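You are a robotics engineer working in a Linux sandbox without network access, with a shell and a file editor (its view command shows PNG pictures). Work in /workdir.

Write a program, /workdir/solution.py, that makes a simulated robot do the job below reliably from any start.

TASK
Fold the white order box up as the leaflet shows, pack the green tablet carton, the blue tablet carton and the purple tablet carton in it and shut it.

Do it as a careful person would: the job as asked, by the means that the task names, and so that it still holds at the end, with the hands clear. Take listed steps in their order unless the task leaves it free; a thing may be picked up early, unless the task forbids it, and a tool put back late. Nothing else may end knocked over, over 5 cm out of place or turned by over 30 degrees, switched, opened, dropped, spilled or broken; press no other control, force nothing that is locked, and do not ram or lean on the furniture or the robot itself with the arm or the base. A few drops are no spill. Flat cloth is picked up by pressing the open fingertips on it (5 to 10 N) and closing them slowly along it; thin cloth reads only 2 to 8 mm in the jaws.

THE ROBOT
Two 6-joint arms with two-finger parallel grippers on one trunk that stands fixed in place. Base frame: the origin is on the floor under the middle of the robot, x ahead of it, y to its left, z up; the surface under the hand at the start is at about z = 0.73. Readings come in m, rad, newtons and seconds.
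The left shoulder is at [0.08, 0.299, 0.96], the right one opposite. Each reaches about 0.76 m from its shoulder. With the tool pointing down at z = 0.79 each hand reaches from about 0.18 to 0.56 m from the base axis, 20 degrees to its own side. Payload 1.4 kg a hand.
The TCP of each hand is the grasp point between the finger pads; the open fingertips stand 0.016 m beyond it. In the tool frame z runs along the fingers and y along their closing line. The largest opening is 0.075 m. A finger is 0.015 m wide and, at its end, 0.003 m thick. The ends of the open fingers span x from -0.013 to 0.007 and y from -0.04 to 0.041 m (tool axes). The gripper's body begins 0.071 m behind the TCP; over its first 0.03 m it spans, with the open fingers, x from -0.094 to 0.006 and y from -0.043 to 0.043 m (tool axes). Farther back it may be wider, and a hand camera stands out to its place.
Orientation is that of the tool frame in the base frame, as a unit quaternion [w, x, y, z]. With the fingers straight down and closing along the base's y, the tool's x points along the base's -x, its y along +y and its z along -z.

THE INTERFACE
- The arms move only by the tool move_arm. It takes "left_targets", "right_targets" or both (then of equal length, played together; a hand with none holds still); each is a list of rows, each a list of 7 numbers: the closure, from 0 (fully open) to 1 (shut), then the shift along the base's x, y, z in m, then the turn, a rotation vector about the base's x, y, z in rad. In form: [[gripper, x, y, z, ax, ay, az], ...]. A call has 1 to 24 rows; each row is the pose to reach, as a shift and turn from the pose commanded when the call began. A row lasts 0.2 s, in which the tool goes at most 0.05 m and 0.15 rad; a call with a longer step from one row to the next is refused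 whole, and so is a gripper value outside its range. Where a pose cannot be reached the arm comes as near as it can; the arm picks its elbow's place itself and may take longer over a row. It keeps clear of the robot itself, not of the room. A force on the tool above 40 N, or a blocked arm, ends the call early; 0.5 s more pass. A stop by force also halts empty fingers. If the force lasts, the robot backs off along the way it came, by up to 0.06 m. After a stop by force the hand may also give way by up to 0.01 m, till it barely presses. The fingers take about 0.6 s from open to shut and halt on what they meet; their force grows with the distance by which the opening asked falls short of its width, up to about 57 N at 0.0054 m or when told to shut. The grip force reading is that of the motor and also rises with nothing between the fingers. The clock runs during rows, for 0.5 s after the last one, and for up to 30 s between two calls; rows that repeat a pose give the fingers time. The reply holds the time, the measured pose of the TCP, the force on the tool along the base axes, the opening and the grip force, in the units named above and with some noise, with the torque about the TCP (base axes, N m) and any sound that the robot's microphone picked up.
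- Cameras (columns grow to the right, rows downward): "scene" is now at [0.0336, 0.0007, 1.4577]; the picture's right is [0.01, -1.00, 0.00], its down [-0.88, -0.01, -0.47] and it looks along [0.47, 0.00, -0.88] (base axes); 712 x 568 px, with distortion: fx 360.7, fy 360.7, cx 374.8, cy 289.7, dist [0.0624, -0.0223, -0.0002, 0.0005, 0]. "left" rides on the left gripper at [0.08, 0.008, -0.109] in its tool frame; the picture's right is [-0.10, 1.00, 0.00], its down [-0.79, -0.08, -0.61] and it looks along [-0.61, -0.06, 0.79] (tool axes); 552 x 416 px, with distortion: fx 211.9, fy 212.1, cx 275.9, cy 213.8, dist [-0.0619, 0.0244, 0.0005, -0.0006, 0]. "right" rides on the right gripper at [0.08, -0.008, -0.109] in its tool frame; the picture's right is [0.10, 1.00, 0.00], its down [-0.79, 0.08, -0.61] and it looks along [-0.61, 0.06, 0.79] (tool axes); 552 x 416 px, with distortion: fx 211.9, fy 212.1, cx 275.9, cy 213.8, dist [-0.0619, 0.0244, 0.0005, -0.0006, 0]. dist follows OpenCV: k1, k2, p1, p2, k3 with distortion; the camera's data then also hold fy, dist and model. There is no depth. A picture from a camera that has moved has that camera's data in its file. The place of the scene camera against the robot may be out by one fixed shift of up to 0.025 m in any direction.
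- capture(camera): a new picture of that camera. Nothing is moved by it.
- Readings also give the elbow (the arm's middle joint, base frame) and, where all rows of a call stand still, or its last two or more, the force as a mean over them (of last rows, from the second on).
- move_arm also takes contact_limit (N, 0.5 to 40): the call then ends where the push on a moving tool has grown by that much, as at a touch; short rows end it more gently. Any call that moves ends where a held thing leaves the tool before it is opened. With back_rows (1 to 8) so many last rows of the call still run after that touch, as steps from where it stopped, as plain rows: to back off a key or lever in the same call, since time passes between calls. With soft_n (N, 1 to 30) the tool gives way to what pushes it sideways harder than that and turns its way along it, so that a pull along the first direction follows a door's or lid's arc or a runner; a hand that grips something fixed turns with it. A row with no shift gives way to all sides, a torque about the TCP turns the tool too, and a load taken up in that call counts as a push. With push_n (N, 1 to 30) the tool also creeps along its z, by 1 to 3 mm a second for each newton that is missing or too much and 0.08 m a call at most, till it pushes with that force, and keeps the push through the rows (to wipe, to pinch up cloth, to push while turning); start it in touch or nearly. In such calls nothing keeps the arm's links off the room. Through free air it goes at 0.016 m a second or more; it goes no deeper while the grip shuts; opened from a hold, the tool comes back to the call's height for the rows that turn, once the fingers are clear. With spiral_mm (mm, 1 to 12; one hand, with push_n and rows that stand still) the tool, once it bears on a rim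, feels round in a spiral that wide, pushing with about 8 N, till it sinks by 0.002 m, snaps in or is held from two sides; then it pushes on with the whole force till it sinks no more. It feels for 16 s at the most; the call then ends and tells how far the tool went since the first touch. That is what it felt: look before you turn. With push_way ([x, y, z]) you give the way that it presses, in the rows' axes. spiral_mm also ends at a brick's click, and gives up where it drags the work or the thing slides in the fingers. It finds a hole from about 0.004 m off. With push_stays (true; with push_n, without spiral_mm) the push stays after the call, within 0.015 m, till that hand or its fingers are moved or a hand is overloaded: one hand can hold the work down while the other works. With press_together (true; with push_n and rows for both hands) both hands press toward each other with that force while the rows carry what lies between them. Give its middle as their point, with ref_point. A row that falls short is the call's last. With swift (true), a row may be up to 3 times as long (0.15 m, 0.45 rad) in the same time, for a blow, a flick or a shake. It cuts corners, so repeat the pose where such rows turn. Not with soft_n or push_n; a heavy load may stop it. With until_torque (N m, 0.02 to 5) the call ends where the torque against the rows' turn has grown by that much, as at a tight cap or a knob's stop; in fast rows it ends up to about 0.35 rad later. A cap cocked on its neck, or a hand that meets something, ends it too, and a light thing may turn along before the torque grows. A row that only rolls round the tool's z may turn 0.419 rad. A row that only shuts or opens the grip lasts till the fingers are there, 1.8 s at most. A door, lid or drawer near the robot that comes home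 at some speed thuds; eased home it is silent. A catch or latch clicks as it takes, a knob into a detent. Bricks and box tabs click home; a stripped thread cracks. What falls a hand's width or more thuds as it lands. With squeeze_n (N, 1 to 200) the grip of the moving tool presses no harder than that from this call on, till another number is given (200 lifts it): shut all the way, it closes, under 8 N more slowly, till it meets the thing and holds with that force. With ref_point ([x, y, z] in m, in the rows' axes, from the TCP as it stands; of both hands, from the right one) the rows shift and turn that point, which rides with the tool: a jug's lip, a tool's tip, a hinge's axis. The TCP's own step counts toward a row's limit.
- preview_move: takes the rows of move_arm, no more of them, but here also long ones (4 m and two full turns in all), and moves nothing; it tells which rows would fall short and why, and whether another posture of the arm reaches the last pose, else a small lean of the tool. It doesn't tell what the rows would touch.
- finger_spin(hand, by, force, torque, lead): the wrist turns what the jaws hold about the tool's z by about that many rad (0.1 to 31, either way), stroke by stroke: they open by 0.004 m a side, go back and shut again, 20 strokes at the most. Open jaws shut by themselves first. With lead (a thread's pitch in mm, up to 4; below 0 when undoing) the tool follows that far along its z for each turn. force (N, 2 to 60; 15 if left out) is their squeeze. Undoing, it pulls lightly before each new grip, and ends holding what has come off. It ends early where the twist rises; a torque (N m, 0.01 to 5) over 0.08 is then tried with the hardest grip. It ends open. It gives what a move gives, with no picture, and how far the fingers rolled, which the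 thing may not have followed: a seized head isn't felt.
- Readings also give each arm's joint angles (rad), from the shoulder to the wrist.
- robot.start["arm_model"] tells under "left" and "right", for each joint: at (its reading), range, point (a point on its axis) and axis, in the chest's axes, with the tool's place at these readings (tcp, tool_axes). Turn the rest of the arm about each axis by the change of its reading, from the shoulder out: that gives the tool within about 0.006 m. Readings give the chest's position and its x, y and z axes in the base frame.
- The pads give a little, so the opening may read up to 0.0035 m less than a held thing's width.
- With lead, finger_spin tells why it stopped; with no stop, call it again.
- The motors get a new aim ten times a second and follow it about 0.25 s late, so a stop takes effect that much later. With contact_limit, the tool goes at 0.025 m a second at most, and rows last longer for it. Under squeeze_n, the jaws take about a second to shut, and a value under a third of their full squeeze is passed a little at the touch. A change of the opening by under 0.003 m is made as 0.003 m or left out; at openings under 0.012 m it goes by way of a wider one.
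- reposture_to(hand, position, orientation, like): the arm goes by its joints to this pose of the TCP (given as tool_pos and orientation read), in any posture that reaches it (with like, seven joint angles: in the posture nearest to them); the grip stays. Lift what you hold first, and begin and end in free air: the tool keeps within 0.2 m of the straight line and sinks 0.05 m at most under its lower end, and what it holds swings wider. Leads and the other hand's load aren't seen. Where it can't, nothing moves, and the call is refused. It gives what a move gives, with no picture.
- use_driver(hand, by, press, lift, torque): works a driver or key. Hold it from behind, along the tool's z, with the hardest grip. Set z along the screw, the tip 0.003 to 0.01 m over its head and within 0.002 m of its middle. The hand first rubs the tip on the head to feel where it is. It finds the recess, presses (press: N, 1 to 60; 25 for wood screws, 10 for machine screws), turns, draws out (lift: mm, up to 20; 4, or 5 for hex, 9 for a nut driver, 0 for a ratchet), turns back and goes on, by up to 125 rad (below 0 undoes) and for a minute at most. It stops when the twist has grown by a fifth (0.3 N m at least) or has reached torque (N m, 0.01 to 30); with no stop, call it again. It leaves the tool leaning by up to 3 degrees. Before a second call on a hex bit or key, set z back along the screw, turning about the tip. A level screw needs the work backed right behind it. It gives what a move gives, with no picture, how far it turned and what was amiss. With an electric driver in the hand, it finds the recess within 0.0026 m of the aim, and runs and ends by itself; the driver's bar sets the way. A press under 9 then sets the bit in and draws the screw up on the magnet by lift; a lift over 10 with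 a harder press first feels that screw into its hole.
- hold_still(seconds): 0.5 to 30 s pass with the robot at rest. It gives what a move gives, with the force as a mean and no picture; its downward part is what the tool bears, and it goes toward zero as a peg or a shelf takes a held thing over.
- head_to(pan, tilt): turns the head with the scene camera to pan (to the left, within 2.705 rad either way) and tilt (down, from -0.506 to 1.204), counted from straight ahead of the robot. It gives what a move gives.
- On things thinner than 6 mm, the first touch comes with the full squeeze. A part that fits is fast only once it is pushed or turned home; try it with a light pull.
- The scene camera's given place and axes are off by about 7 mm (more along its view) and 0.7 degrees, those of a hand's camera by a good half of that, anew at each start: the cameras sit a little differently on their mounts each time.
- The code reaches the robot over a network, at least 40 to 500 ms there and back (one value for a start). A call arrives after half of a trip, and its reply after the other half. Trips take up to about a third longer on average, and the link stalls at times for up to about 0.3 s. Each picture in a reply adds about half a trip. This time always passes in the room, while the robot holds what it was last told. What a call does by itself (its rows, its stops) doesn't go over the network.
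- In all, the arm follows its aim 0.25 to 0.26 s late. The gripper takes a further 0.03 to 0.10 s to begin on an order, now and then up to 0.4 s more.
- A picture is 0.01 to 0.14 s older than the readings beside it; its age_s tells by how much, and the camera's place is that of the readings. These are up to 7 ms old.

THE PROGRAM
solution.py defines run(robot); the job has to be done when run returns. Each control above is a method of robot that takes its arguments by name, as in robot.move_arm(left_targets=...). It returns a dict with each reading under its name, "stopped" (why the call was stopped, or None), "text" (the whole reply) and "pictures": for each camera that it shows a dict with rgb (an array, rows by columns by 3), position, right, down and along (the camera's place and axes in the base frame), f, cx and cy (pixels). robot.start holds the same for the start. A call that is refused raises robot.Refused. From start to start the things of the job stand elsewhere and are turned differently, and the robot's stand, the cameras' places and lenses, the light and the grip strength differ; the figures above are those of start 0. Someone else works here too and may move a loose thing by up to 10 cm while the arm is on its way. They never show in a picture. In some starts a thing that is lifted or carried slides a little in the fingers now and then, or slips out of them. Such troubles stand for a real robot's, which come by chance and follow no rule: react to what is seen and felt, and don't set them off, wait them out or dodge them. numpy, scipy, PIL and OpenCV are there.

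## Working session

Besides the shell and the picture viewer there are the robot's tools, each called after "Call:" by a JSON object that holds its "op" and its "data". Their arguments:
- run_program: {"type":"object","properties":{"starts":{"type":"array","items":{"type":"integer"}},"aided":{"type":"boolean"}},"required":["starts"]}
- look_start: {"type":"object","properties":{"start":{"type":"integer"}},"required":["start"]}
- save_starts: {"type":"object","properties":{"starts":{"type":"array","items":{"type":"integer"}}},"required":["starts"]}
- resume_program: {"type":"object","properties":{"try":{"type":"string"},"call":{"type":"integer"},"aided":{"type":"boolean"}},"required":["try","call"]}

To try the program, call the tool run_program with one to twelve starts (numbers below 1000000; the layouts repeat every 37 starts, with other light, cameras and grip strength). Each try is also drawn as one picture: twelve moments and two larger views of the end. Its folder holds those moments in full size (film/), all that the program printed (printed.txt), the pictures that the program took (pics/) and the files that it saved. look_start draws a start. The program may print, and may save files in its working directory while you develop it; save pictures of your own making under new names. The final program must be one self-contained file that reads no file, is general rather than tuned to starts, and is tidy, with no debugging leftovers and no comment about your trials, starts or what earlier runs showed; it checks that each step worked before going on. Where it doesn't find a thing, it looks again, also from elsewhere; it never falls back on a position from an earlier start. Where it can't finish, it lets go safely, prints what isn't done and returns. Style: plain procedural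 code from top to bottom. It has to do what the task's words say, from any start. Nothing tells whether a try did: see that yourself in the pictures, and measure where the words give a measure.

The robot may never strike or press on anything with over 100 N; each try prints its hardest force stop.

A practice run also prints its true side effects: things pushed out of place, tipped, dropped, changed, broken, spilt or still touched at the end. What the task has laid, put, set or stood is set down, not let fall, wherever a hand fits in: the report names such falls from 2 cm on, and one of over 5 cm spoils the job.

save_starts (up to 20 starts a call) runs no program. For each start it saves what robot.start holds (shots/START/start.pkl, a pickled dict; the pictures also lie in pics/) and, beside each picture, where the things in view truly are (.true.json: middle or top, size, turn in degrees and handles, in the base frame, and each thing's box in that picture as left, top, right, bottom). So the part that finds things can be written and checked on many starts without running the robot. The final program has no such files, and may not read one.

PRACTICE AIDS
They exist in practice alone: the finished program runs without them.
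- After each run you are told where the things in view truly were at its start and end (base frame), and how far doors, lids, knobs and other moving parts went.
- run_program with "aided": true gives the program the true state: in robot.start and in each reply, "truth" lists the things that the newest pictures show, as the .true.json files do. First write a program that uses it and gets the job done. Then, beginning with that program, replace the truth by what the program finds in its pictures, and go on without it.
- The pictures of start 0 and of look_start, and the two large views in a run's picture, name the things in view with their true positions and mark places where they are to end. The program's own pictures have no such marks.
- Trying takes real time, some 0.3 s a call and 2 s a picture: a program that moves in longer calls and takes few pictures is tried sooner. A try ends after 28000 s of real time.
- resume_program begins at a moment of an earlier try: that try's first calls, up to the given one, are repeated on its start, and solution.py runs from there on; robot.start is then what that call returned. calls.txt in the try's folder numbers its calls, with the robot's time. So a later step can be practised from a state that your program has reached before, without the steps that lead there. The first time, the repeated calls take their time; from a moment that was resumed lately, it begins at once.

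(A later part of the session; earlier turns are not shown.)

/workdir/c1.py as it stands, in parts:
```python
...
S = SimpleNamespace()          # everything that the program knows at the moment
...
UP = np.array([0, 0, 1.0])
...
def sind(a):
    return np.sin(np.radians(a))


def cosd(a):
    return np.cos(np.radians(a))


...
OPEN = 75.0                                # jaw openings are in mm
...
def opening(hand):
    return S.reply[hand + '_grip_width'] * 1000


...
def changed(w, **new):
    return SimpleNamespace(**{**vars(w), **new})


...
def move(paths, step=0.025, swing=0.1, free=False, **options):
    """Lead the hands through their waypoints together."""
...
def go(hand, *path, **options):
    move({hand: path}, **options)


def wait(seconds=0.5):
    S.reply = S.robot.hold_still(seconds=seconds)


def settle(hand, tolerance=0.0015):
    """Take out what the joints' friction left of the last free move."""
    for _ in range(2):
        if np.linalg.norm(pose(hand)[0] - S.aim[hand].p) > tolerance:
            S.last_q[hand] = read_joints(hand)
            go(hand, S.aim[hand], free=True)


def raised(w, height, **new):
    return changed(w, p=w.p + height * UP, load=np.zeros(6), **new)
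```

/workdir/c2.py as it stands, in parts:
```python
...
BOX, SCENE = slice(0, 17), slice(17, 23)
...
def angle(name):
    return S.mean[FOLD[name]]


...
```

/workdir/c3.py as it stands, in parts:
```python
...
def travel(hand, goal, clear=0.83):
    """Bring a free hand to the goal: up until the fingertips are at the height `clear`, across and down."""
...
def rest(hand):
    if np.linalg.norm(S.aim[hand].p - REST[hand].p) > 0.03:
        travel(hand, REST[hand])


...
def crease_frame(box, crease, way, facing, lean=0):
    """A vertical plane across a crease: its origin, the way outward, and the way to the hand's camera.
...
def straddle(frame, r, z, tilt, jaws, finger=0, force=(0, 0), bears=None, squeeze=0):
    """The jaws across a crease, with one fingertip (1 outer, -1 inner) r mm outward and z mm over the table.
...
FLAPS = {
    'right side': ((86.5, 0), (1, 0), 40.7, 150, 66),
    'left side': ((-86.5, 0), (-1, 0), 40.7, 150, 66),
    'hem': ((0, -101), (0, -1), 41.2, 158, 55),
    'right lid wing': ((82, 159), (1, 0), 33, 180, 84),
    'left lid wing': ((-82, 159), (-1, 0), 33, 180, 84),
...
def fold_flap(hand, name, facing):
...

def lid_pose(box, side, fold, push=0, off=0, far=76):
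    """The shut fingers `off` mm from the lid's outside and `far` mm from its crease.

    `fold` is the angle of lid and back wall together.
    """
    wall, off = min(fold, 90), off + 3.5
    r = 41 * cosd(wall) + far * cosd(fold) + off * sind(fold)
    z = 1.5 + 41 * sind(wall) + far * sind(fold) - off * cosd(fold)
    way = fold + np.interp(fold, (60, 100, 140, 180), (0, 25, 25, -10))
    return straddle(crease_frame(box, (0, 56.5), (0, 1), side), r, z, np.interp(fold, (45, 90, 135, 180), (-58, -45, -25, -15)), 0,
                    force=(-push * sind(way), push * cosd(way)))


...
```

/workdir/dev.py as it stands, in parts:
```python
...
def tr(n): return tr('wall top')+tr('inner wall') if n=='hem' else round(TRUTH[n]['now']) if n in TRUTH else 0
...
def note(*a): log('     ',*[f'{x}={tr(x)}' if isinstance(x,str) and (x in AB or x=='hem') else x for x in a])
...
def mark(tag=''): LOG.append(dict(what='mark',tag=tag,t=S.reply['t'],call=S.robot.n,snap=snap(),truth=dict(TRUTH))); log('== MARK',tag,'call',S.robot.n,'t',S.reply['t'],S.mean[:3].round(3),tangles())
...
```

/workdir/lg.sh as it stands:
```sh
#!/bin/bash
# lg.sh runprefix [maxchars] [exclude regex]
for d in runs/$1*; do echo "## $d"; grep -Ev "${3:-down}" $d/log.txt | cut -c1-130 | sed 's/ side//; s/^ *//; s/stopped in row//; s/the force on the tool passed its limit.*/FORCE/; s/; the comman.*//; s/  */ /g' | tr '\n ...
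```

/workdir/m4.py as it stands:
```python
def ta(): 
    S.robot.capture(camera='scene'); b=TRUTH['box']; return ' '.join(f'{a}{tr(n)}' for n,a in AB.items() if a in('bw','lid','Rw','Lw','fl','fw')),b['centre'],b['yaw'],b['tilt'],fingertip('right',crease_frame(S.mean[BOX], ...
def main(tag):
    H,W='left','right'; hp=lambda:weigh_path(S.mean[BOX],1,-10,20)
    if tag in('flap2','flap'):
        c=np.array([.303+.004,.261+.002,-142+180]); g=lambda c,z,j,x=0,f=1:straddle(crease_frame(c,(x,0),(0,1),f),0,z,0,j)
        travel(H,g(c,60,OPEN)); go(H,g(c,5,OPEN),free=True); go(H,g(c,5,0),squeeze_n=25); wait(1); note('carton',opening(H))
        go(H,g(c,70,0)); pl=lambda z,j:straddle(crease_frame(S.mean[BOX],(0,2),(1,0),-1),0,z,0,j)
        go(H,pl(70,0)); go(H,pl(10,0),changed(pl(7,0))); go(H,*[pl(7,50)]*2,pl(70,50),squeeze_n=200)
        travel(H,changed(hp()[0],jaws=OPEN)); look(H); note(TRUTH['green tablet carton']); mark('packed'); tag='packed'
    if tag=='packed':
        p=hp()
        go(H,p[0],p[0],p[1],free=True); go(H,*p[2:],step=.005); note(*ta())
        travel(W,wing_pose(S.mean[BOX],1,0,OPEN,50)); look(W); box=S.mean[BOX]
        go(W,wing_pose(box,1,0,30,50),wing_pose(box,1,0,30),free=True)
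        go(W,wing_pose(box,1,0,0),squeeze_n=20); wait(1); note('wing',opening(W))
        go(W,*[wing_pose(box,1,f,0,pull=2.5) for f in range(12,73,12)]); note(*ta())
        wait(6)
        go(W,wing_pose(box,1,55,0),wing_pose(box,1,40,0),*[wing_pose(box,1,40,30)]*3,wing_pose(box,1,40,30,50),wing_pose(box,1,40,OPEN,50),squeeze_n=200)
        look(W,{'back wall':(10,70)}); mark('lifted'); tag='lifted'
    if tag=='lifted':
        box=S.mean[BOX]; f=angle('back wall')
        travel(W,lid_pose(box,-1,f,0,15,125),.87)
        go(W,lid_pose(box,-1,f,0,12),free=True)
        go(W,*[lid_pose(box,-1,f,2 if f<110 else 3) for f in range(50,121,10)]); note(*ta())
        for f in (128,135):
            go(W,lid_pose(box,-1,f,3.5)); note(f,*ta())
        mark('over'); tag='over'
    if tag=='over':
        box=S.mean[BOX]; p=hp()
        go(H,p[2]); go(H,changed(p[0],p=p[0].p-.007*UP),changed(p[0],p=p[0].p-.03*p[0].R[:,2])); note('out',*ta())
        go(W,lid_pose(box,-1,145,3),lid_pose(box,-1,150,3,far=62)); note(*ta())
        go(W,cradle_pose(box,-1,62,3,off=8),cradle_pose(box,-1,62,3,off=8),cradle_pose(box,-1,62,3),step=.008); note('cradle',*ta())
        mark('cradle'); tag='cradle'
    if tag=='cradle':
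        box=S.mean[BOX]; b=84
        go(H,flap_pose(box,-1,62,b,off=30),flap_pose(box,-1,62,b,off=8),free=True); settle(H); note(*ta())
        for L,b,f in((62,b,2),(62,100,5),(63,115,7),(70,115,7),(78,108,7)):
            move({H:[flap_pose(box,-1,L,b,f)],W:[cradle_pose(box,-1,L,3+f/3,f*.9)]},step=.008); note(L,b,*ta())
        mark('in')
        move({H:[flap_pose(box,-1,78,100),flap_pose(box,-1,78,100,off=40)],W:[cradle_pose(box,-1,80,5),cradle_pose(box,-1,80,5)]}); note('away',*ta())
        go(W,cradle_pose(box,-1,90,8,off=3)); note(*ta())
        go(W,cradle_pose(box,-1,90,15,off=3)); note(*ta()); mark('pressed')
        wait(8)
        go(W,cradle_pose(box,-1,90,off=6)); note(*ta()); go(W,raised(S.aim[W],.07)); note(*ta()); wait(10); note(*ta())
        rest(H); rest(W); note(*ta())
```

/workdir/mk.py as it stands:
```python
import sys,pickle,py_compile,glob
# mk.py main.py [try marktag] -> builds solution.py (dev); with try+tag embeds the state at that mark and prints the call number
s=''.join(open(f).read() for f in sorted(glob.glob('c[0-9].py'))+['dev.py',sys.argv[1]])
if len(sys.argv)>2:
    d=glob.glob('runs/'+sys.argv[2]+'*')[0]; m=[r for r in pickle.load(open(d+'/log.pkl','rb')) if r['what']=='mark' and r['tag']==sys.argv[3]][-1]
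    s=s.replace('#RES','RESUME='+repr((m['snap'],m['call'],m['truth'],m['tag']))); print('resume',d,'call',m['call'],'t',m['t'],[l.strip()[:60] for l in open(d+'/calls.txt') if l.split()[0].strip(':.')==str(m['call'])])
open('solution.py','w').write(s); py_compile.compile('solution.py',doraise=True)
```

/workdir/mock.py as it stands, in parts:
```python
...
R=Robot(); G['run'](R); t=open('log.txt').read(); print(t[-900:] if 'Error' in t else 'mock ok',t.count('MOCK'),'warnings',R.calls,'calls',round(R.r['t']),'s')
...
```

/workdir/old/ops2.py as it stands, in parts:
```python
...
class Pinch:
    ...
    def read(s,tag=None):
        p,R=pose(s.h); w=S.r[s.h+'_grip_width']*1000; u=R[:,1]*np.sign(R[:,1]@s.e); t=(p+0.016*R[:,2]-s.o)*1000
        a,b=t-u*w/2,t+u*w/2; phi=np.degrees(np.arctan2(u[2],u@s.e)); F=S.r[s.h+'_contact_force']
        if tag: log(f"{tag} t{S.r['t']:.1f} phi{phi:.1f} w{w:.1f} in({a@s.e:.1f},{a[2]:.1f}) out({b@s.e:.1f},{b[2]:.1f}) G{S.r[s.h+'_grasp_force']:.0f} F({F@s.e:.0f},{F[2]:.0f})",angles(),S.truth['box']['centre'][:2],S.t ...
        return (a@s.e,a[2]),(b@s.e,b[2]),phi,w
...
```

Call:
{"op": "resume_program", "data": {"try": "045_start4", "call": 564, "aided": true}}

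```text
start 4: the program ran to its end; ended at 951 s after 71 calls; force stops 0; side effects: none; picture: runs/054_start4/film.png
truly, at the start (base frame, m): white order box middle [0.359, 0.01, 0.731], turned -93.0 degrees; green tablet carton middle [0.303, 0.261, 0.738], turned -142.0 degrees; white order box inside top [0.361, 0.01, 0.733], turned -93.0 degrees; blue tablet carton middle [0.516, 0.186, 0.738], turned -15.0 degrees; purple tablet carton middle [0.472, -0.189, 0.738], turned 132.0 degrees; white order box right front ear middle [0.275, -0.093, 0.731], turned to -0.0 degrees (shut 90.0, open 0.0); white order box right side middle [0.354, -0.097, 0.731], turned to 0.0 degrees (shut 90.0, open 0.0); white order box right back ear middle [0.43, -0.1, 0.731], turned to 0.0 degrees (shut 90.0, open 0.0); white order box front wall middle [0.282, 0.014, 0.731], turned to -0.0 degrees (shut 90.0, open 0.0); white order box wall top middle [0.258, 0.015, 0.731], turned to -0.0 degrees (shut 90.0, open 0.0); white order box inner wall middle [0.234, 0.016, 0.731], turned to 0.0 degrees (shut 90.0, open 0.0); white order box back wall middle [0.436, 0.006, 0.731], turned to -0.0 degrees (shut 90.0, open 0.0); white order box left front ear middle [0.286, 0.121, 0.731], turned to -0.0 degrees (shut 90.0, open 0.0); white order box left side middle [0.364, 0.117, 0.731], turned to 0.0 degrees (shut 90.0, open 0.0); white order box right lid wing middle [0.506, -0.094, 0.731], turned to 0.0 degrees (shut 90.0, open 0.0); white order box lid middle [0.508, 0.003, 0.731], turned to -0.0 degrees (shut 90.0, open 0.0)
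truly, at the end (base frame, m): white order box middle [0.362, 0.192, 0.731], turned 180.0 degrees; green tablet carton middle [0.361, 0.172, 0.741], turned 90.0 degrees; white order box inside top [0.362, 0.19, 0.733], turned 180.0 degrees; blue tablet carton middle [0.516, 0.186, 0.738], turned -15.0 degrees; purple tablet carton middle [0.501, -0.303, 0.738], turned 171.0 degrees; grooved post middle [0.393, -0.374, 0.794], turned -90.0 degrees; grooved post middle [0.393, -0.43, 0.794], turned -90.0 degrees; grooved post middle [0.393, -0.486, 0.794], turned -90.0 degrees; white order box right front ear middle [0.301, 0.246, 0.753], turned to 89.5 degrees (shut 90.0, open 0.0); white order box wall top middle [0.362, 0.246, 0.773], turned to 86.0 degrees (shut 90.0, open 0.0); white order box front wall middle [0.362, 0.249, 0.752], turned to 89.3 degrees (shut 90.0, open 0.0); white order box inner wall middle [0.362, 0.242, 0.753], turned to 93.0 degrees (shut 90.0, open 0.0); peg board middle [0.393, -0.43, 0.744], turned -90.0 degrees; white order box right side middle [0.275, 0.193, 0.752], turned to 88.7 degrees (shut 90.0, open 0.0); white order box right back ear middle [0.298, 0.139, 0.752], turned to 88.5 degrees (shut 90.0, open 0.0); battery middle [0.503, -0.423, 0.755], turned -90.0 degrees
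truly, parts that move: white order box right front ear turns from 90 (shut) to 0 (open) degrees: -0 at the start, -0 to 89.5 on the way, 89.5 at the end; white order box right side turns from 90 (shut) to 0 (open) degrees: 0 at the start, 0 to 88.7 on the way, 88.7 at the end; white order box right back ear turns from 90 (shut) to 0 (open) degrees: 0 at the start, 0 to 90.1 on the way, 88.5 at the end; white order box front wall turns from 90 (shut) to 0 (open) degrees: -0 at the start, -0 to 89.3 on the way, 89.3 at the end; white order box wall top turns from 90 (shut) to 0 (open) degrees: -0 at the start, -0 to 86 on the way, 86 at the end; white order box inner wall turns from 90 (shut) to 0 (open) degrees: 0 at the start, 0 to 93.1 on the way, 93 at the end; white order box back wall turns from 90 (shut) to 0 (open) degrees: -0 at the start, -0.1 to 90.6 on the way, 36.9 at the end; white order box left front ear turns from 90 (shut) to 0 (open) degrees: -0 at the start, -0 to 89.5 on the way, 89.5 at the end
```

```bash
cd /workdir && ./lg.sh 054 4500 'down' | sed 's/Rs[89][0-9/]* Ls[89][0-9/]* //g; s/Rfe[0-9/]* Lfe[0-9/]* //g; s/Rw8. Lw8. //g; s/fw89 //g' | tr '|' '\n'
```

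```text
## runs/054_start4
carton 38.6
look 575 l q0.76 err [6. 3. 0.] Rbe89 Lbe87 fw91 wt84 iw93 Rw92 Lw92/89 fl88/84
{'name': 'green tablet carton', 'centre': [0.363, 0.026, 0.742], 'size': [0.072, 0.04, 0.017], 'yaw': 91.0, 'tilt': 0, 'foot
== MARK packed call 575 t 867.2 [ 0.369 0.036 -178.865] Rbe87 Lbe88 wt86 iw93 Rw91 Lw89 fl84
bw0 lid0 Rw91 Lw89 fl84 [0.363, 0.033, 0.731] -179.0 0 [161. 63.] [-9. 17.]
look 581 r q0.80 err [6. 3. 0.] Rbe89 Lbe87 fw91 wt84 iw93 Rw93 Lw92/89 fl88/84
wing 2.5
bw69 lid-5 Rw90 Lw89 fl83 [0.363, 0.033, 0.731] -179.0 0 [22. 90.] [-9. 17.]
look 590 r q0.84 err [6. 3. 1.] Rbe89 Lbe87 fw91 wt84 iw93 bw32 lid0/-5 Rw93 Lw91 fl88/82
== MARK lifted call 590 t 893.8 [ 0.369 0.036 -178.949] Rbe88 Lbe88 wt86 iw93 bw33 lid-5 Rw90 Lw89
bw91 lid27 Rw90 Lw89 fl82 [0.363, 0.033, 0.731] -180.0 0 [-37. 109.] [-9. 17.]
128 bw91 lid36 Rw90 Lw89 fl82 [0.363, 0.033, 0.731] -180.0 0 [-46. 102.] [-9. 17.]
135 bw91 lid36 Rw90 Lw89 fl82 [0.363, 0.033, 0.731] -180.0 0 [-46. 101.] [-9. 17.]
== MARK over call 598 t 903.8 [ 0.369 0.036 -178.949] Rbe90 Lbe88 wt86 iw93 bw91 lid36 Rw90 Lw89 f
out bw50 lid16 Rw90 Lw89 fl79 [0.362, 0.139, 0.731] 179.0 0 [-47. 92.] [-73. 103.]
bw51 lid17 Rw90 Lw89 fl79 [0.362, 0.148, 0.731] -180.0 0 [-55. 73.] [-74. 104.]
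cradle bw47 lid16 Rw90 Lw89 fl79 [0.359, 0.169, 0.731] -179.0 0 [-30. 48.] [-74. 104.]
== MARK cradle call 605 t 910.3 [ 0.369 0.036 -178.949] Rbe89 Lbe89 wt86 iw93 bw47 lid16 Rw90 Lw89
bw47 lid16 Rw90 Lw89 fl79 [0.359, 0.169, 0.731] -179.0 0 [-30. 47.] [-55. 80.]
62 84 bw47 lid16 Rw90 Lw89 fl79 [0.359, 0.169, 0.731] -179.0 0 [-34. 49.] [-47. 72.]
62 100 bw47 lid16 Rw90 Lw89 fl79 [0.359, 0.169, 0.731] -179.0 0 [-42. 54.] [-37. 71.]
63 115 bw44 lid15 Rw90 Lw89 fl79 [0.359, 0.169, 0.731] -179.0 0 [-46. 54.] [-24. 76.]
70 115 bw41 lid21 Rw90 Lw89 fl79 [0.358, 0.169, 0.731] -179.0 0 [-48. 52.] [-24. 75.]
78 108 bw38 lid30 Rw90 Lw89 fl79 [0.361, 0.183, 0.743] -180.0 12 [-42. 43.] [-29. 64.]
== MARK in call 619 t 918.0 [ 0.369 0.036 -178.949] Rbe88 Lbe89 wt86 iw93 bw38 lid30 Rw90 Lw89 fl7
away bw37 lid15 Rw90 Lw89 fl79 [0.362, 0.192, 0.731] 180.0 0 [-23. 30.] [-84. 51.]
bw37 lid15 Rw90 Lw89 fl79 [0.362, 0.192, 0.731] 180.0 0 [-17. 16.] [-85. 51.]
bw37 lid15 Rw90 Lw89 fl79 [0.362, 0.192, 0.731] 180.0 0 [-6. 5.] [-85. 51.]
== MARK pressed call 625 t 921.6 [ 0.369 0.036 -178.949] Rbe88 Lbe89 wt86 iw93 bw37 lid15 Rw90 Lw8
bw37 lid15 Rw90 Lw89 fl79 [0.362, 0.192, 0.731] 180.0 0 [-16. 19.] [-85. 51.]
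bw37 lid15 Rw90 Lw89 fl79 [0.362, 0.192, 0.731] 180.0 0 [-23. 105.] [-85. 51.]
bw37 lid15 Rw90 Lw89 fl79 [0.362, 0.192, 0.731] 180.0 0 [-22. 106.] [-85. 51.]
bw37 lid15 Rw90 Lw89 fl79 [0.362, 0.192, 0.731] 180.0 0 [359. 181.] [-346. 177.]
END 951.2 Rbe88 Lbe89 wt86 iw93 bw37 lid15 Rw90 Lw89 fl79
```

View /workdir/runs/054_start4/film.png

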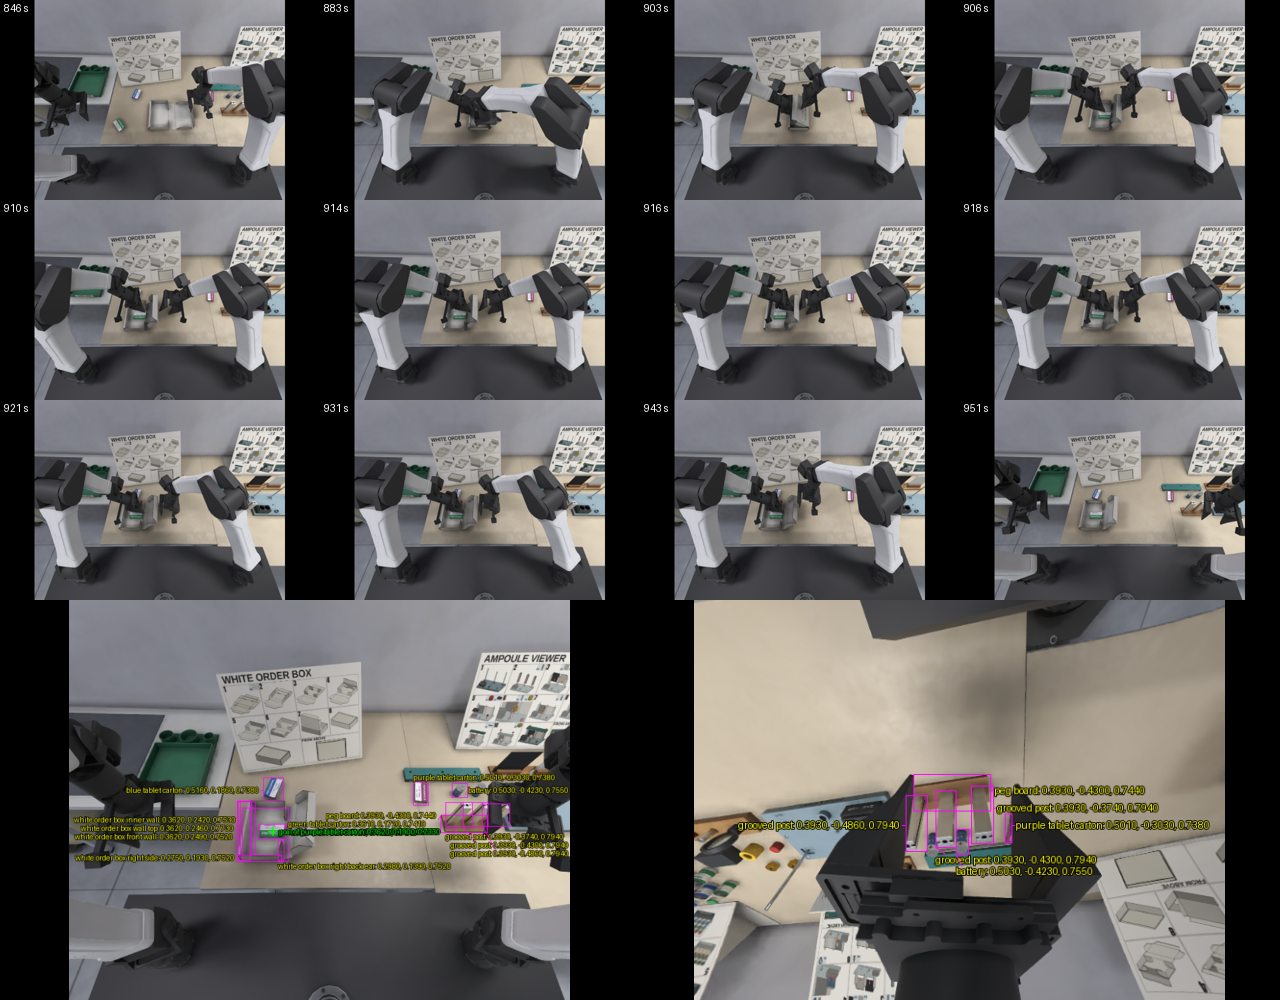

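```bash
cd /workdir
python3 - <<'E'
s=open('c3.py').read()
s=s[:s.index("def lid_pose(")]+'''def on_lid(fold, far, off=0):
    """The point `far` mm along the lid's outside and `off` mm from it, in the plane across the back wall's foot.

    `fold` is the angle of lid and back wall together.
    """
    wall, off = min(fold, 90), off + 1.5
    return np.array([41 * cosd(wall) + far * cosd(fold) + off * sind(fold), 1.5 + 41 * sind(wall) + far * sind(fold) - off * cosd(fold)])


def on_flap(fold, bend, far, off=0):
    way, off = fold + bend, off + 1.5
    return on_lid(fold, 103, -1.5) + [far * cosd(way) + off * sind(way), far * sind(way) - off * cosd(way)]


def lid_frame(box, side):
    return crease_frame(box, (0, 56.5), (0, 1), side)


def against(way, push):
    return -push * sind(way), push * cosd(way)


def scoop_pose(box, side, fold, push=0, off=0, far=80):
    """The open jaws round the lid's ridge, the outer fingertip behind the lid."""
    return straddle(lid_frame(box, side), *on_lid(fold, far, off), np.interp(fold, (45, 90, 120), (-58, -45, -40)), 60, 1,
                    against(fold + np.interp(fold, (60, 100), (0, 25)), push))


def two_tips(box, side, rear, front, force):
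    line = rear - front
    return straddle(lid_frame(box, side), *rear, np.degrees(np.arctan2(line[1], line[0])), np.linalg.norm(line), 1, force, 0)


def ridge_pose(box, side, fold, bend, push):
    """One fingertip behind the lid's ridge and the other on the flap, which presses the box to the table."""
    return two_tips(box, side, on_lid(fold, 80), on_flap(fold, bend, 14), against(165, push))


def cradle_pose(box, side, fold, push=0, stop=0, off=0):
    """One fingertip on the lid and the other behind the back wall."""
    return two_tips(box, side, np.array([1.5 + off, 29]), on_lid(fold, 58), np.add(against(fold, push), (-stop, 0)))


def flap_pose(box, side, fold, bend, push=0, off=0):
    """The shut fingers on the outside of the lid's flap."""
    return straddle(lid_frame(box, side), *on_flap(fold, bend, 20, off + 2), 50, 0, force=against(fold + bend, push))
'''
open('c3.py','w').write(s)
s=open('m4.py').read()
i=s.index("    if tag=='lifted':")
s=s[:i]+'''    b=82
    if tag=='lifted':
        box=S.mean[BOX]; f=angle('back wall')
        travel(W,scoop_pose(box,-1,f,0,12,125),.87)
        go(W,scoop_pose(box,-1,f,0,10),free=True)
        go(W,*[scoop_pose(box,-1,f,2 if f<110 else 3) for f in range(50,121,10)]); note(*ta())
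        go(W,ridge_pose(box,-1,124,b,3.5),ridge_pose(box,-1,124,b,3.5)); note(*ta())
        mark('over'); tag='over'
    if tag=='over':
        box=S.mean[BOX]; p=hp()
        go(H,p[2]); note('eased',*ta()); go(H,changed(p[0],p=p[0].p-.007*UP),changed(p[0],p=p[0].p-.03*p[0].R[:,2])); note('out',*ta())
        go(W,*[ridge_pose(box,-1,f,b,3) for f in (132,141,152)]); note(*ta())
        go(W,*[two_tips(box,-1,on_lid(152,r,ro),on_lid(152,f,fo),against(160,3)) for r,ro,f,fo in((78,0,108,4),(62,0,92,4),(50,4,85,0),(-12,4,60,0))],step=.012); note(*ta())
        go(W,cradle_pose(box,-1,152,3,off=8),cradle_pose(box,-1,152,3),step=.008); note('cradle',*ta())
        mark('cradle'); tag='cradle'
    if tag=='cradle':
        box=S.mean[BOX]
        go(H,flap_pose(box,-1,152,b,off=30),flap_pose(box,-1,152,b,off=8),free=True); settle(H); note(*ta())
        for L,b,f in((152,b,2),(152,100,5),(153,115,7),(160,115,7),(168,108,7)):
            move({H:[flap_pose(box,-1,L,b,f)],W:[cradle_pose(box,-1,L,3+f/3,f*.9)]},step=.008); note(L,b,*ta())
        mark('in')
        move({H:[flap_pose(box,-1,168,100),flap_pose(box,-1,168,100,off=40)],W:[cradle_pose(box,-1,170,5),cradle_pose(box,-1,170,5)]}); note('away',*ta())
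        go(W,cradle_pose(box,-1,180,8,off=3)); note(*ta())
        go(W,cradle_pose(box,-1,180,15,off=3)); note(*ta()); mark('pressed')
        wait(8)
        go(W,cradle_pose(box,-1,180,off=6)); note(*ta()); go(W,raised(S.aim[W],.07)); note(*ta()); wait(10); note(*ta())
        rest(H); rest(W); note(*ta())
'''
open('m4.py','w').write(s)
E
cat > l2.sh <<'E'
#!/bin/bash
./lg.sh "$@" | sed 's/Rs[89][0-9/]* Ls[89][0-9/]* //g; s/Rfe[0-9/]* Lfe[0-9/]* //g; s/Rw[89]. Lw[89]. //g; s/fw89 //g; s/Rbe[0-9/]* Lbe[0-9/]* //g' | tr '|' '\n'
E
chmod +x l2.sh; python3 mk.py m4.py 054 lifted && python3 mock.py 4 | tail -20 | cut -c1-200
```

```text
resume runs/054_start4 call 590 t 893.8 ['590 893.9 s capture']
mock ok 0 warnings 22 calls 40 s
== MARK over call 6 t 9.4 [   0.369    0.036 -178.949] 
== MARK cradle call 16 t 19.5 [   0.369    0.036 -178.949] 
== MARK in call 28 t 25.7 [   0.369    0.036 -178.949] 
== MARK pressed call 34 t 29.4 [   0.369    0.036 -178.949] 
```

Call:
{"op": "resume_program", "data": {"try": "054_start4", "call": 590, "aided": true}}

```text
start 4: the program ran to its end; ended at 954 s after 46 calls; force stops 0; side effects: none; picture: runs/055_start4/film.png
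truly, at the start (base frame, m): white order box middle [0.359, 0.01, 0.731], turned -93.0 degrees; green tablet carton middle [0.303, 0.261, 0.738], turned -142.0 degrees; white order box inside top [0.361, 0.01, 0.733], turned -93.0 degrees; blue tablet carton middle [0.516, 0.186, 0.738], turned -15.0 degrees; purple tablet carton middle [0.472, -0.189, 0.738], turned 132.0 degrees; white order box right front ear middle [0.275, -0.093, 0.731], turned to -0.0 degrees (shut 90.0, open 0.0); white order box right side middle [0.354, -0.097, 0.731], turned to 0.0 degrees (shut 90.0, open 0.0); white order box right back ear middle [0.43, -0.1, 0.731], turned to 0.0 degrees (shut 90.0, open 0.0); white order box front wall middle [0.282, 0.014, 0.731], turned to -0.0 degrees (shut 90.0, open 0.0); white order box wall top middle [0.258, 0.015, 0.731], turned to -0.0 degrees (shut 90.0, open 0.0); white order box inner wall middle [0.234, 0.016, 0.731], turned to 0.0 degrees (shut 90.0, open 0.0); white order box back wall middle [0.436, 0.006, 0.731], turned to -0.0 degrees (shut 90.0, open 0.0); white order box left front ear middle [0.286, 0.121, 0.731], turned to -0.0 degrees (shut 90.0, open 0.0); white order box left side middle [0.364, 0.117, 0.731], turned to 0.0 degrees (shut 90.0, open 0.0); white order box right lid wing middle [0.506, -0.094, 0.731], turned to 0.0 degrees (shut 90.0, open 0.0); white order box lid middle [0.508, 0.003, 0.731], turned to -0.0 degrees (shut 90.0, open 0.0)
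truly, at the end (base frame, m): white order box middle [0.379, -0.011, 0.731], turned -179.0 degrees; green tablet carton middle [0.378, -0.013, 0.741], turned 91.0 degrees; white order box inside top [0.379, -0.012, 0.733], turned -179.0 degrees; blue tablet carton middle [0.516, 0.186, 0.738], turned -15.0 degrees; purple tablet carton middle [0.501, -0.303, 0.738], turned 171.0 degrees; grooved post middle [0.393, -0.374, 0.794], turned -90.0 degrees; grooved post middle [0.393, -0.43, 0.794], turned -90.0 degrees; grooved post middle [0.393, -0.486, 0.794], turned -90.0 degrees; peg board middle [0.393, -0.43, 0.744], turned -90.0 degrees; battery middle [0.503, -0.423, 0.755], turned -90.0 degrees; battery middle [0.503, -0.485, 0.755], turned -90.0 degrees; white order box right lid wing middle [0.298, -0.073, 0.812], turned to 89.4 degrees (shut 90.0, open 0.0); white order box lid middle [0.381, -0.086, 0.812], turned to 53.6 degrees (shut 90.0, open 0.0); white order box lid flap middle [0.38, -0.062, 0.87], turned to 54.4 degrees (shut 90.0, open 0.0); white order box right back ear middle [0.317, -0.066, 0.752], turned to 87.7 degrees (shut 90.0, open 0.0); lamp bar middle [0.576, -0.39, 0.738], turned -90.0 degrees
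truly, parts that move: white order box right front ear turns from 90 (shut) to 0 (open) degrees: -0 at the start, -0 to 89.5 on the way, 89.5 at the end; white order box right side turns from 90 (shut) to 0 (open) degrees: 0 at the start, 0 to 88.8 on the way, 88.8 at the end; white order box right back ear turns from 90 (shut) to 0 (open) degrees: 0 at the start, 0 to 90.4 on the way, 87.7 at the end; white order box front wall turns from 90 (shut) to 0 (open) degrees: -0 at the start, -0 to 89.3 on the way, 89.3 at the end; white order box wall top turns from 90 (shut) to 0 (open) degrees: -0 at the start, -0 to 86.6 on the way, 86.6 at the end; white order box inner wall turns from 90 (shut) to 0 (open) degrees: 0 at the start, 0 to 93.1 on the way, 92.4 at the end; white order box back wall turns from 90 (shut) to 0 (open) degrees: -0 at the start, -0.1 to 90.7 on the way, 47 at the end; white order box left front ear turns from 90 (shut) to 0 (open) degrees: -0 at the start, -0 to 89.5 on the way, 89.5 at the end
```

```bash
cd /workdir && ./l2.sh 055 4500
```

```text
## runs/055_start4
bw91 lid26 fl82 [0.363, 0.033, 0.731] -180.0 0 [-58. 124.] [-9. 17.]
bw91 lid33 fl93 [0.363, 0.033, 0.731] -180.0 0 [-60. 114.] [-9. 17.]
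== MARK over call 596 t 902.9 [ 0.369 0.036 -178.949] wt86 iw93 bw91 lid33 f
eased bw91 lid33 fl95 [0.363, 0.033, 0.731] -180.0 0 [-59. 113.] [-8. 20.]
out bw91 lid33 fl96 [0.363, 0.033, 0.731] -180.0 0 [-59. 113.] [-75. 103.]
bw91 lid62 fl91 [0.371, 0.041, 0.731] -180.0 0 [-96. 81.] [-76. 103.]
bw85 lid77 fl81 [0.363, 0.012, 0.731] -178.0 0 [-40. 72.] [-76. 103.]
cradle bw91 lid81 fl55 [0.363, 0.012, 0.731] -178.0 0 [-39. 72.] [-76. 103.]
== MARK cradle call 606 t 913.2 [ 0.369 0.036 -178.949] wt86 iw92 bw91 lid81 Rw90 Lw89
bw91 lid81 fl54 [0.363, 0.013, 0.731] -178.0 0 [-40. 72.] [-56. 79.]
152 82 bw91 lid81 fl54 [0.363, 0.013, 0.731] -178.0 0 [-41. 72.] [-47. 77.]
152 100 bw91 lid81 fl53 [0.366, 0.022, 0.731] -178.0 0 [-49. 73.] [-35. 76.]
153 115 bw91 lid81 fl53 [0.366, 0.025, 0.731] -177.0 0 [-52. 73.] [-24. 77.]
160 115 bw91 lid81 fl53 [0.367, 0.029, 0.731] -178.0 0 [-59. 71.] [-24. 74.]
168 108 bw91 lid81 fl54 [0.368, 0.033, 0.731] -178.0 0 [-64. 66.] [-26. 59.]
== MARK in call 620 t 920.9 [ 0.369 0.036 -178.949] wt87 iw92 bw91 lid81 fl5
away bw86 lid87 fl38 [0.368, 0.033, 0.731] -178.0 0 [-57. 62.] [-84. 53.]
bw86 lid87 fl38 [0.368, 0.031, 0.731] -178.0 0 [-58. 57.] [-85. 52.]
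bw86 lid89 fl30 [0.368, 0.031, 0.731] -178.0 0 [-57. 56.] [-85. 53.]
== MARK pressed call 626 t 924.5 [ 0.369 0.036 -178.949] wt87 iw92 bw86 lid89 Rw89 Lw8
bw86 lid90 fl19 [0.368, 0.025, 0.731] -178.0 0 [-55. 56.] [-85. 53.]
bw76 lid62 fl43 [0.359, 0.008, 0.731] -177.0 0 [-27. 104.] [-85. 53.]
bw75 lid62 fl46 [0.359, 0.008, 0.731] -177.0 0 [-25. 105.] [-85. 53.]
bw47 lid54 fl54 [0.379, -0.011, 0.731] -179.0 0 [357. 185.] [-346. 180.]
END 954.1 wt87 iw92 bw47 lid54 fl54
```

```bash
cd /workdir
python3 - <<'E'
s=open('c3.py').read()
s=s[:s.index("def ridge_pose(")]+'''def ridge_pose(box, side, fold, bend, push, pinch=0, far=62, deep=16):
    """One fingertip pushes behind the lid's ridge and the other on the flap."""
    return two_tips(box, side, on_lid(fold, far), on_flap(fold, bend, deep), np.add(against(fold, push), against(fold + bend, pinch)))


def stop_path(box, side):
    """The way of the holding hand onto the top of the front wall."""
    frame = crease_frame(box, (22 * side, -52), (0, -1), side)
    return [straddle(frame, r, z, -55, 0, force=(0, -push)) for r, z, push in ((30, 75, 0), (0, 53, 0), (0, 46, 0), (0, 46, 16))]
'''
open('c3.py','w').write(s)
s=open('m4.py').read()
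i=s.index("    if tag=='over':")
s=s[:i]+'''    if tag=='over':
        box=S.mean[BOX]; p=hp(); q=stop_path(box,1)
        go(H,p[2]); go(H,changed(p[0],p=p[0].p-.007*UP),q[0],q[1],free=True); note('out',*ta())
        go(H,*q[2:],step=.005); note('stop',*ta())
        go(W,ridge_pose(box,-1,135,b,2,1.5,70,16),ridge_pose(box,-1,150,b,2,1,50,20)); note(*ta())
        mark('ready'); tag='ready'
    if tag=='ready':
        box=S.mean[BOX]; q=stop_path(box,1)
        for L,b,f,g,d in((151,100,4,6,21),(153,114,7,9,21),(159,112,7,9,20),(164,108,6,9,18),(169,104,6,8,16)):
            go(W,ridge_pose(box,-1,L,b,f,g,50,d),step=.008); note(L,b,round(opening(W)),*ta())
        mark('in')
        top=lambda f,push,off=0:straddle(lid_frame(box,-1),*on_lid(f,50,off),-18,OPEN,1,against(f,push))
        go(W,changed(ridge_pose(box,-1,171,90,9,0,50,8)),top(174,10)); note(*ta())
        go(H,q[2],q[0]); note('away',*ta())
        go(W,top(180,12)); note(*ta())
        go(W,top(180,16)); note(*ta()); mark('pressed')
        wait(8)
        go(W,top(180,0)); note(*ta()); go(W,top(180,0,70)); note(*ta()); wait(10); note(*ta())
        rest(H); rest(W); note(*ta())
'''
open('m4.py','w').write(s)
E
python3 mk.py m4.py 055 over && python3 mock.py 4 | tail -20 | cut -c1-200
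```

```text
resume runs/055_start4 call 596 t 902.9 ['596 902.9 s capture']
mock ok 0 warnings 17 calls 28 s
== MARK ready call 7 t 6.6 [   0.369    0.036 -178.949] 
== MARK in call 17 t 11.3 [   0.369    0.036 -178.949] 
== MARK pressed call 25 t 16.9 [   0.369    0.036 -178.949] 
```

Call:
{"op": "resume_program", "data": {"try": "055_start4", "call": 596, "aided": true}}

```text
start 4: the program ran to its end; ended at 950 s after 35 calls; force stops 0; side effects: none; picture: runs/056_start4/film.png
truly, at the start (base frame, m): white order box middle [0.359, 0.01, 0.731], turned -93.0 degrees; green tablet carton middle [0.303, 0.261, 0.738], turned -142.0 degrees; white order box inside top [0.361, 0.01, 0.733], turned -93.0 degrees; blue tablet carton middle [0.516, 0.186, 0.738], turned -15.0 degrees; purple tablet carton middle [0.472, -0.189, 0.738], turned 132.0 degrees; white order box right front ear middle [0.275, -0.093, 0.731], turned to -0.0 degrees (shut 90.0, open 0.0); white order box right side middle [0.354, -0.097, 0.731], turned to 0.0 degrees (shut 90.0, open 0.0); white order box right back ear middle [0.43, -0.1, 0.731], turned to 0.0 degrees (shut 90.0, open 0.0); white order box front wall middle [0.282, 0.014, 0.731], turned to -0.0 degrees (shut 90.0, open 0.0); white order box wall top middle [0.258, 0.015, 0.731], turned to -0.0 degrees (shut 90.0, open 0.0); white order box inner wall middle [0.234, 0.016, 0.731], turned to 0.0 degrees (shut 90.0, open 0.0); white order box back wall middle [0.436, 0.006, 0.731], turned to -0.0 degrees (shut 90.0, open 0.0); white order box left front ear middle [0.286, 0.121, 0.731], turned to -0.0 degrees (shut 90.0, open 0.0); white order box left side middle [0.364, 0.117, 0.731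], turned to 0.0 degrees (shut 90.0, open 0.0); white order box right lid wing middle [0.506, -0.094, 0.731], turned to 0.0 degrees (shut 90.0, open 0.0); white order box lid middle [0.508, 0.003, 0.731], turned to -0.0 degrees (shut 90.0, open 0.0)
truly, at the end (base frame, m): white order box middle [0.364, 0.079, 0.731], turned -179.0 degrees; green tablet carton middle [0.363, 0.072, 0.741], turned 91.0 degrees; white order box inside top [0.364, 0.077, 0.733], turned -179.0 degrees; blue tablet carton middle [0.516, 0.186, 0.738], turned -15.0 degrees; purple tablet carton middle [0.501, -0.303, 0.738], turned 171.0 degrees; grooved post middle [0.393, -0.374, 0.794], turned -90.0 degrees; grooved post middle [0.393, -0.43, 0.794], turned -90.0 degrees; grooved post middle [0.393, -0.486, 0.794], turned -90.0 degrees; peg board middle [0.393, -0.43, 0.744], turned -90.0 degrees; white order box right front ear middle [0.302, 0.131, 0.752], turned to 89.5 degrees (shut 90.0, open 0.0); white order box wall top middle [0.363, 0.132, 0.773], turned to 89.6 degrees (shut 90.0, open 0.0); battery middle [0.503, -0.423, 0.755], turned -90.0 degrees; white order box front wall middle [0.363, 0.136, 0.752], turned to 89.3 degrees (shut 90.0, open 0.0); white order box inner wall middle [0.363, 0.129, 0.752], turned to 89.4 degrees (shut 90.0, open 0.0); battery middle [0.503, -0.485, 0.755], turned -90.0 degrees; white order box right side middle [0.277, 0.077, 0.752], turned to 89.8 degrees (shut 90.0, open 0.0)
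truly, parts that move: white order box right front ear turns from 90 (shut) to 0 (open) degrees: -0 at the start, -0 to 90.8 on the way, 89.5 at the end; white order box right side turns from 90 (shut) to 0 (open) degrees: 0 at the start, 0 to 89.8 on the way, 89.8 at the end; white order box right back ear turns from 90 (shut) to 0 (open) degrees: 0 at the start, 0 to 94.6 on the way, 88.4 at the end; white order box front wall turns from 90 (shut) to 0 (open) degrees: -0 at the start, -0 to 90.4 on the way, 89.3 at the end; white order box wall top turns from 90 (shut) to 0 (open) degrees: -0 at the start, -0 to 89.6 on the way, 89.6 at the end; white order box inner wall turns from 90 (shut) to 0 (open) degrees: 0 at the start, 0 to 93 on the way, 89.4 at the end; white order box back wall turns from 90 (shut) to 0 (open) degrees: -0 at the start, -0 to 90.8 on the way, 53 at the end; white order box left front ear turns from 90 (shut) to 0 (open) degrees: -0 at the start, -0 to -0 on the way, -0 at the end
```

```bash
cd /workdir && ./l2.sh 056 4500; ls runs/056_start4/film
```

```text
## runs/056_start4
out bw91 lid33 fl96 [0.363, 0.033, 0.731] -180.0 0 [-59. 113.] [-53. 47.]
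stop fw90 bw91 lid33 fl96 [0.363, 0.033, 0.731] -180.0 0 [-59. 113.] [-53. 41.]
fw90 bw91 lid59 fl86 [0.363, 0.033, 0.731] -180.0 0 [-76. 75.] [-53. 41.]
== MARK ready call 603 t 909.6 [ 0.369 0.036 -178.949] fw90 wt86 iw93 bw91 lid59 
151 100 56 fw90 bw83 lid71 fl111 [0.363, 0.033, 0.731] -180.0 0 [-64. 65.] [-53. 41.]
153 114 51 fw90 bw83 lid71 fl116 [0.363, 0.033, 0.731] -180.0 0 [-64. 65.] [-53. 41.]
159 112 51 fw90 bw84 lid75 fl116 [0.363, 0.033, 0.731] -180.0 0 [-66. 59.] [-53. 41.]
164 108 51 fw90 bw85 lid77 fl116 [0.363, 0.033, 0.731] -180.0 0 [-67. 56.] [-53. 41.]
169 104 54 bw85 lid79 fl116 [0.362, 0.032, 0.731] -180.0 0 [-66. 52.] [-52. 41.]
== MARK in call 613 t 915.3 [ 0.369 0.036 -178.949] wt87 iw92 bw85 lid79 fl1
bw91 lid93 fl89 [0.362, 0.032, 0.731] -180.0 0 [-80. 53.] [-52. 40.]
away bw91 lid93 fl88 [0.362, 0.032, 0.731] -180.0 0 [-80. 53.] [-82. 71.]
bw91 lid93 fl88 [0.362, 0.032, 0.731] -180.0 0 [-79. 52.] [-83. 71.]
bw91 lid93 fl88 [0.362, 0.032, 0.731] -180.0 0 [-79. 51.] [-83. 71.]
== MARK pressed call 621 t 920.8 [ 0.369 0.036 -178.949] wt90 iw90 bw91 lid93 Rw88 Lw8
bw91 lid93 fl88 [0.362, 0.032, 0.731] -180.0 0 [-81. 54.] [-83. 72.]
bw54 lid56 fl85 [0.364, 0.079, 0.731] -179.0 0 [-88. 125.] [-83. 72.]
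bw53 lid55 fl85 [0.364, 0.079, 0.731] -179.0 0 [-85. 126.] [-83. 73.]
bw53 lid55 fl85 [0.364, 0.079, 0.731] -179.0 0 [359. 185.] [-345. 179.]
END 950.4 wt90 iw89 bw53 lid55 fl85

00_894s.png
01_907s.png
02_908s.png
03_911s.png
04_913s.png
05_914s.png
06_917s.png
07_919s.png
08_921s.png
09_932s.png
10_943s.png
11_950s.png
```

View /workdir/runs/056_start4/film.png

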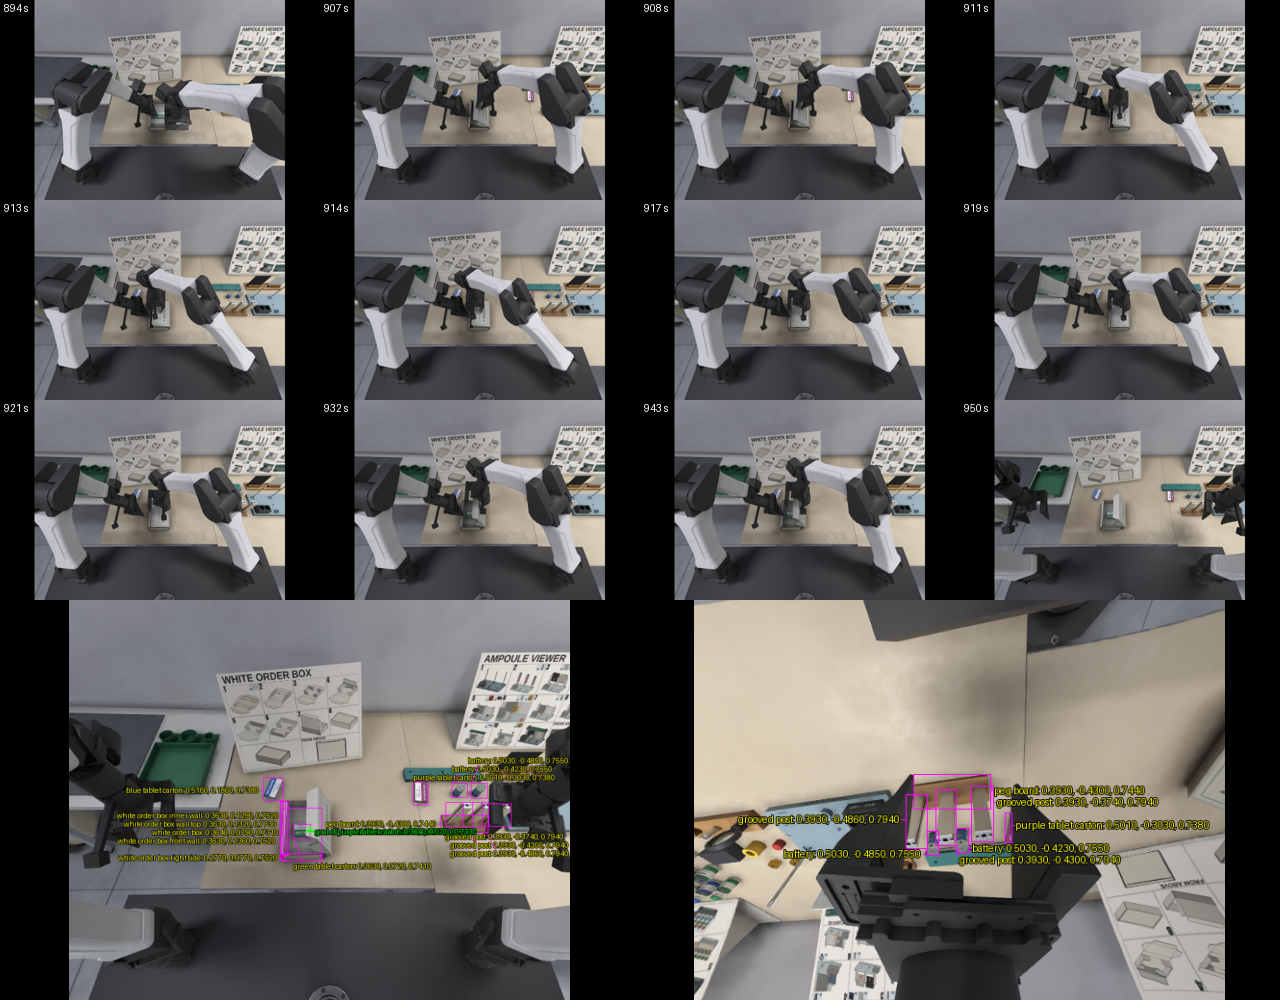

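```bash
cd /workdir
python3 - <<'E'
s=open('m4.py').read()
s=s.replace("    if tag in('flap2','flap'):","""    if tag=='wings':
        FLAPS['lid flap']=FLAPS['lid flap'][:3]+(100,40); S.dwell=0
        fold_flap('right','lid flap',-1); mark('flap'); tag='flap'
    if tag in('flap2','flap'):""")
s=s.replace("    b=82\n","    b=tr('lid flap')\n")
s=s.replace("scoop_pose(box,-1,f,0,12,125)","scoop_pose(box,-1,f,0,12,130)").replace("ridge_pose(box,-1,124,b,3.5),ridge_pose(box,-1,124,b,3.5)","ridge_pose(box,-1,122,b,2,2,70,14),ridge_pose(box,-1,123,b,2,2,70,14)")
s=s.replace("((151,100,4,6,21),(153,114,7,9,21),(159,112,7,9,20),(164,108,6,9,18),(169,104,6,8,16))","((151,75,3,4,21),(152,92,4,6,21),(156,104,5,7,21),(162,104,6,7,19),(169,102,6,7,16))")
open('m4.py','w').write(s)
s=open('c3.py').read()
s=s.replace("def scoop_pose(box, side, fold, push=0, off=0, far=80):","def scoop_pose(box, side, fold, push=0, off=0, far=72):").replace("(-58, -45, -40)), 60, 1,","(-58, -45, -42)), 70, 1,")
open('c3.py','w').write(s)
E
sed -i 's/b=tr(.lid flap.)/b=tr("lid flap") or 50/' m4.py; python3 mk.py m4.py 045 wings && python3 mock.py 4 | tail -20 | cut -c1-200; grep -A40 'MARK wings' runs/045_start4/log.txt | cut -c1-110 | head -8
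```

```text
resume runs/045_start4 call 520 t 771.8 ['520 771.8 s capture']
mock ok 0 warnings 51 calls 102 s
== MARK flap call 15 t 29.3 [   0.375    0.005 -179.908] 
== MARK packed call 24 t 48.9 [   0.375    0.005 -179.908] 
== MARK lifted call 35 t 63.8 [   0.375    0.005 -179.908] 
== MARK over call 41 t 73.4 [   0.375    0.005 -179.908] 
== MARK ready call 48 t 80.4 [   0.375    0.005 -179.908] 
== MARK in call 58 t 85.3 [   0.375    0.005 -179.908] 
== MARK pressed call 66 t 90.9 [   0.375    0.005 -179.908] 
== MARK wings call 520 t 771.8 [   0.375    0.005 -179.908] Rs89 Ls89 Rfe90 Lfe90 Rbe88 Lbe88 fw89 wt86 iw93 R
  look 523 r q0.79 err [ 9.  5. -0.] Rs90 Ls91 Rfe89 Lfe90 Rbe89 Lbe87 fw91 wt84 iw93 Rw92 Lw92
      down -35.8 1.7 outer [38.9 -1.8] tilt -2.7
      tilted lid flap=24 top 40 lead 42 41 49 [-33.3   1.4]
  look 532 r q0.83 err [ 8.  6. -0.] Rs90 Ls91 Rfe89 Lfe90 Rbe89 Lbe87 fw91 wt84 iw92 Rw92 Lw92 fl23
      down -38.3 1.1 outer [36.5  1.5] tilt 0.3
      tilted lid flap=76 top 28 lead 58 55 51 [-42.8   1.4]
      closed lid flap=68 41 35 [-34.4   2. ]
```

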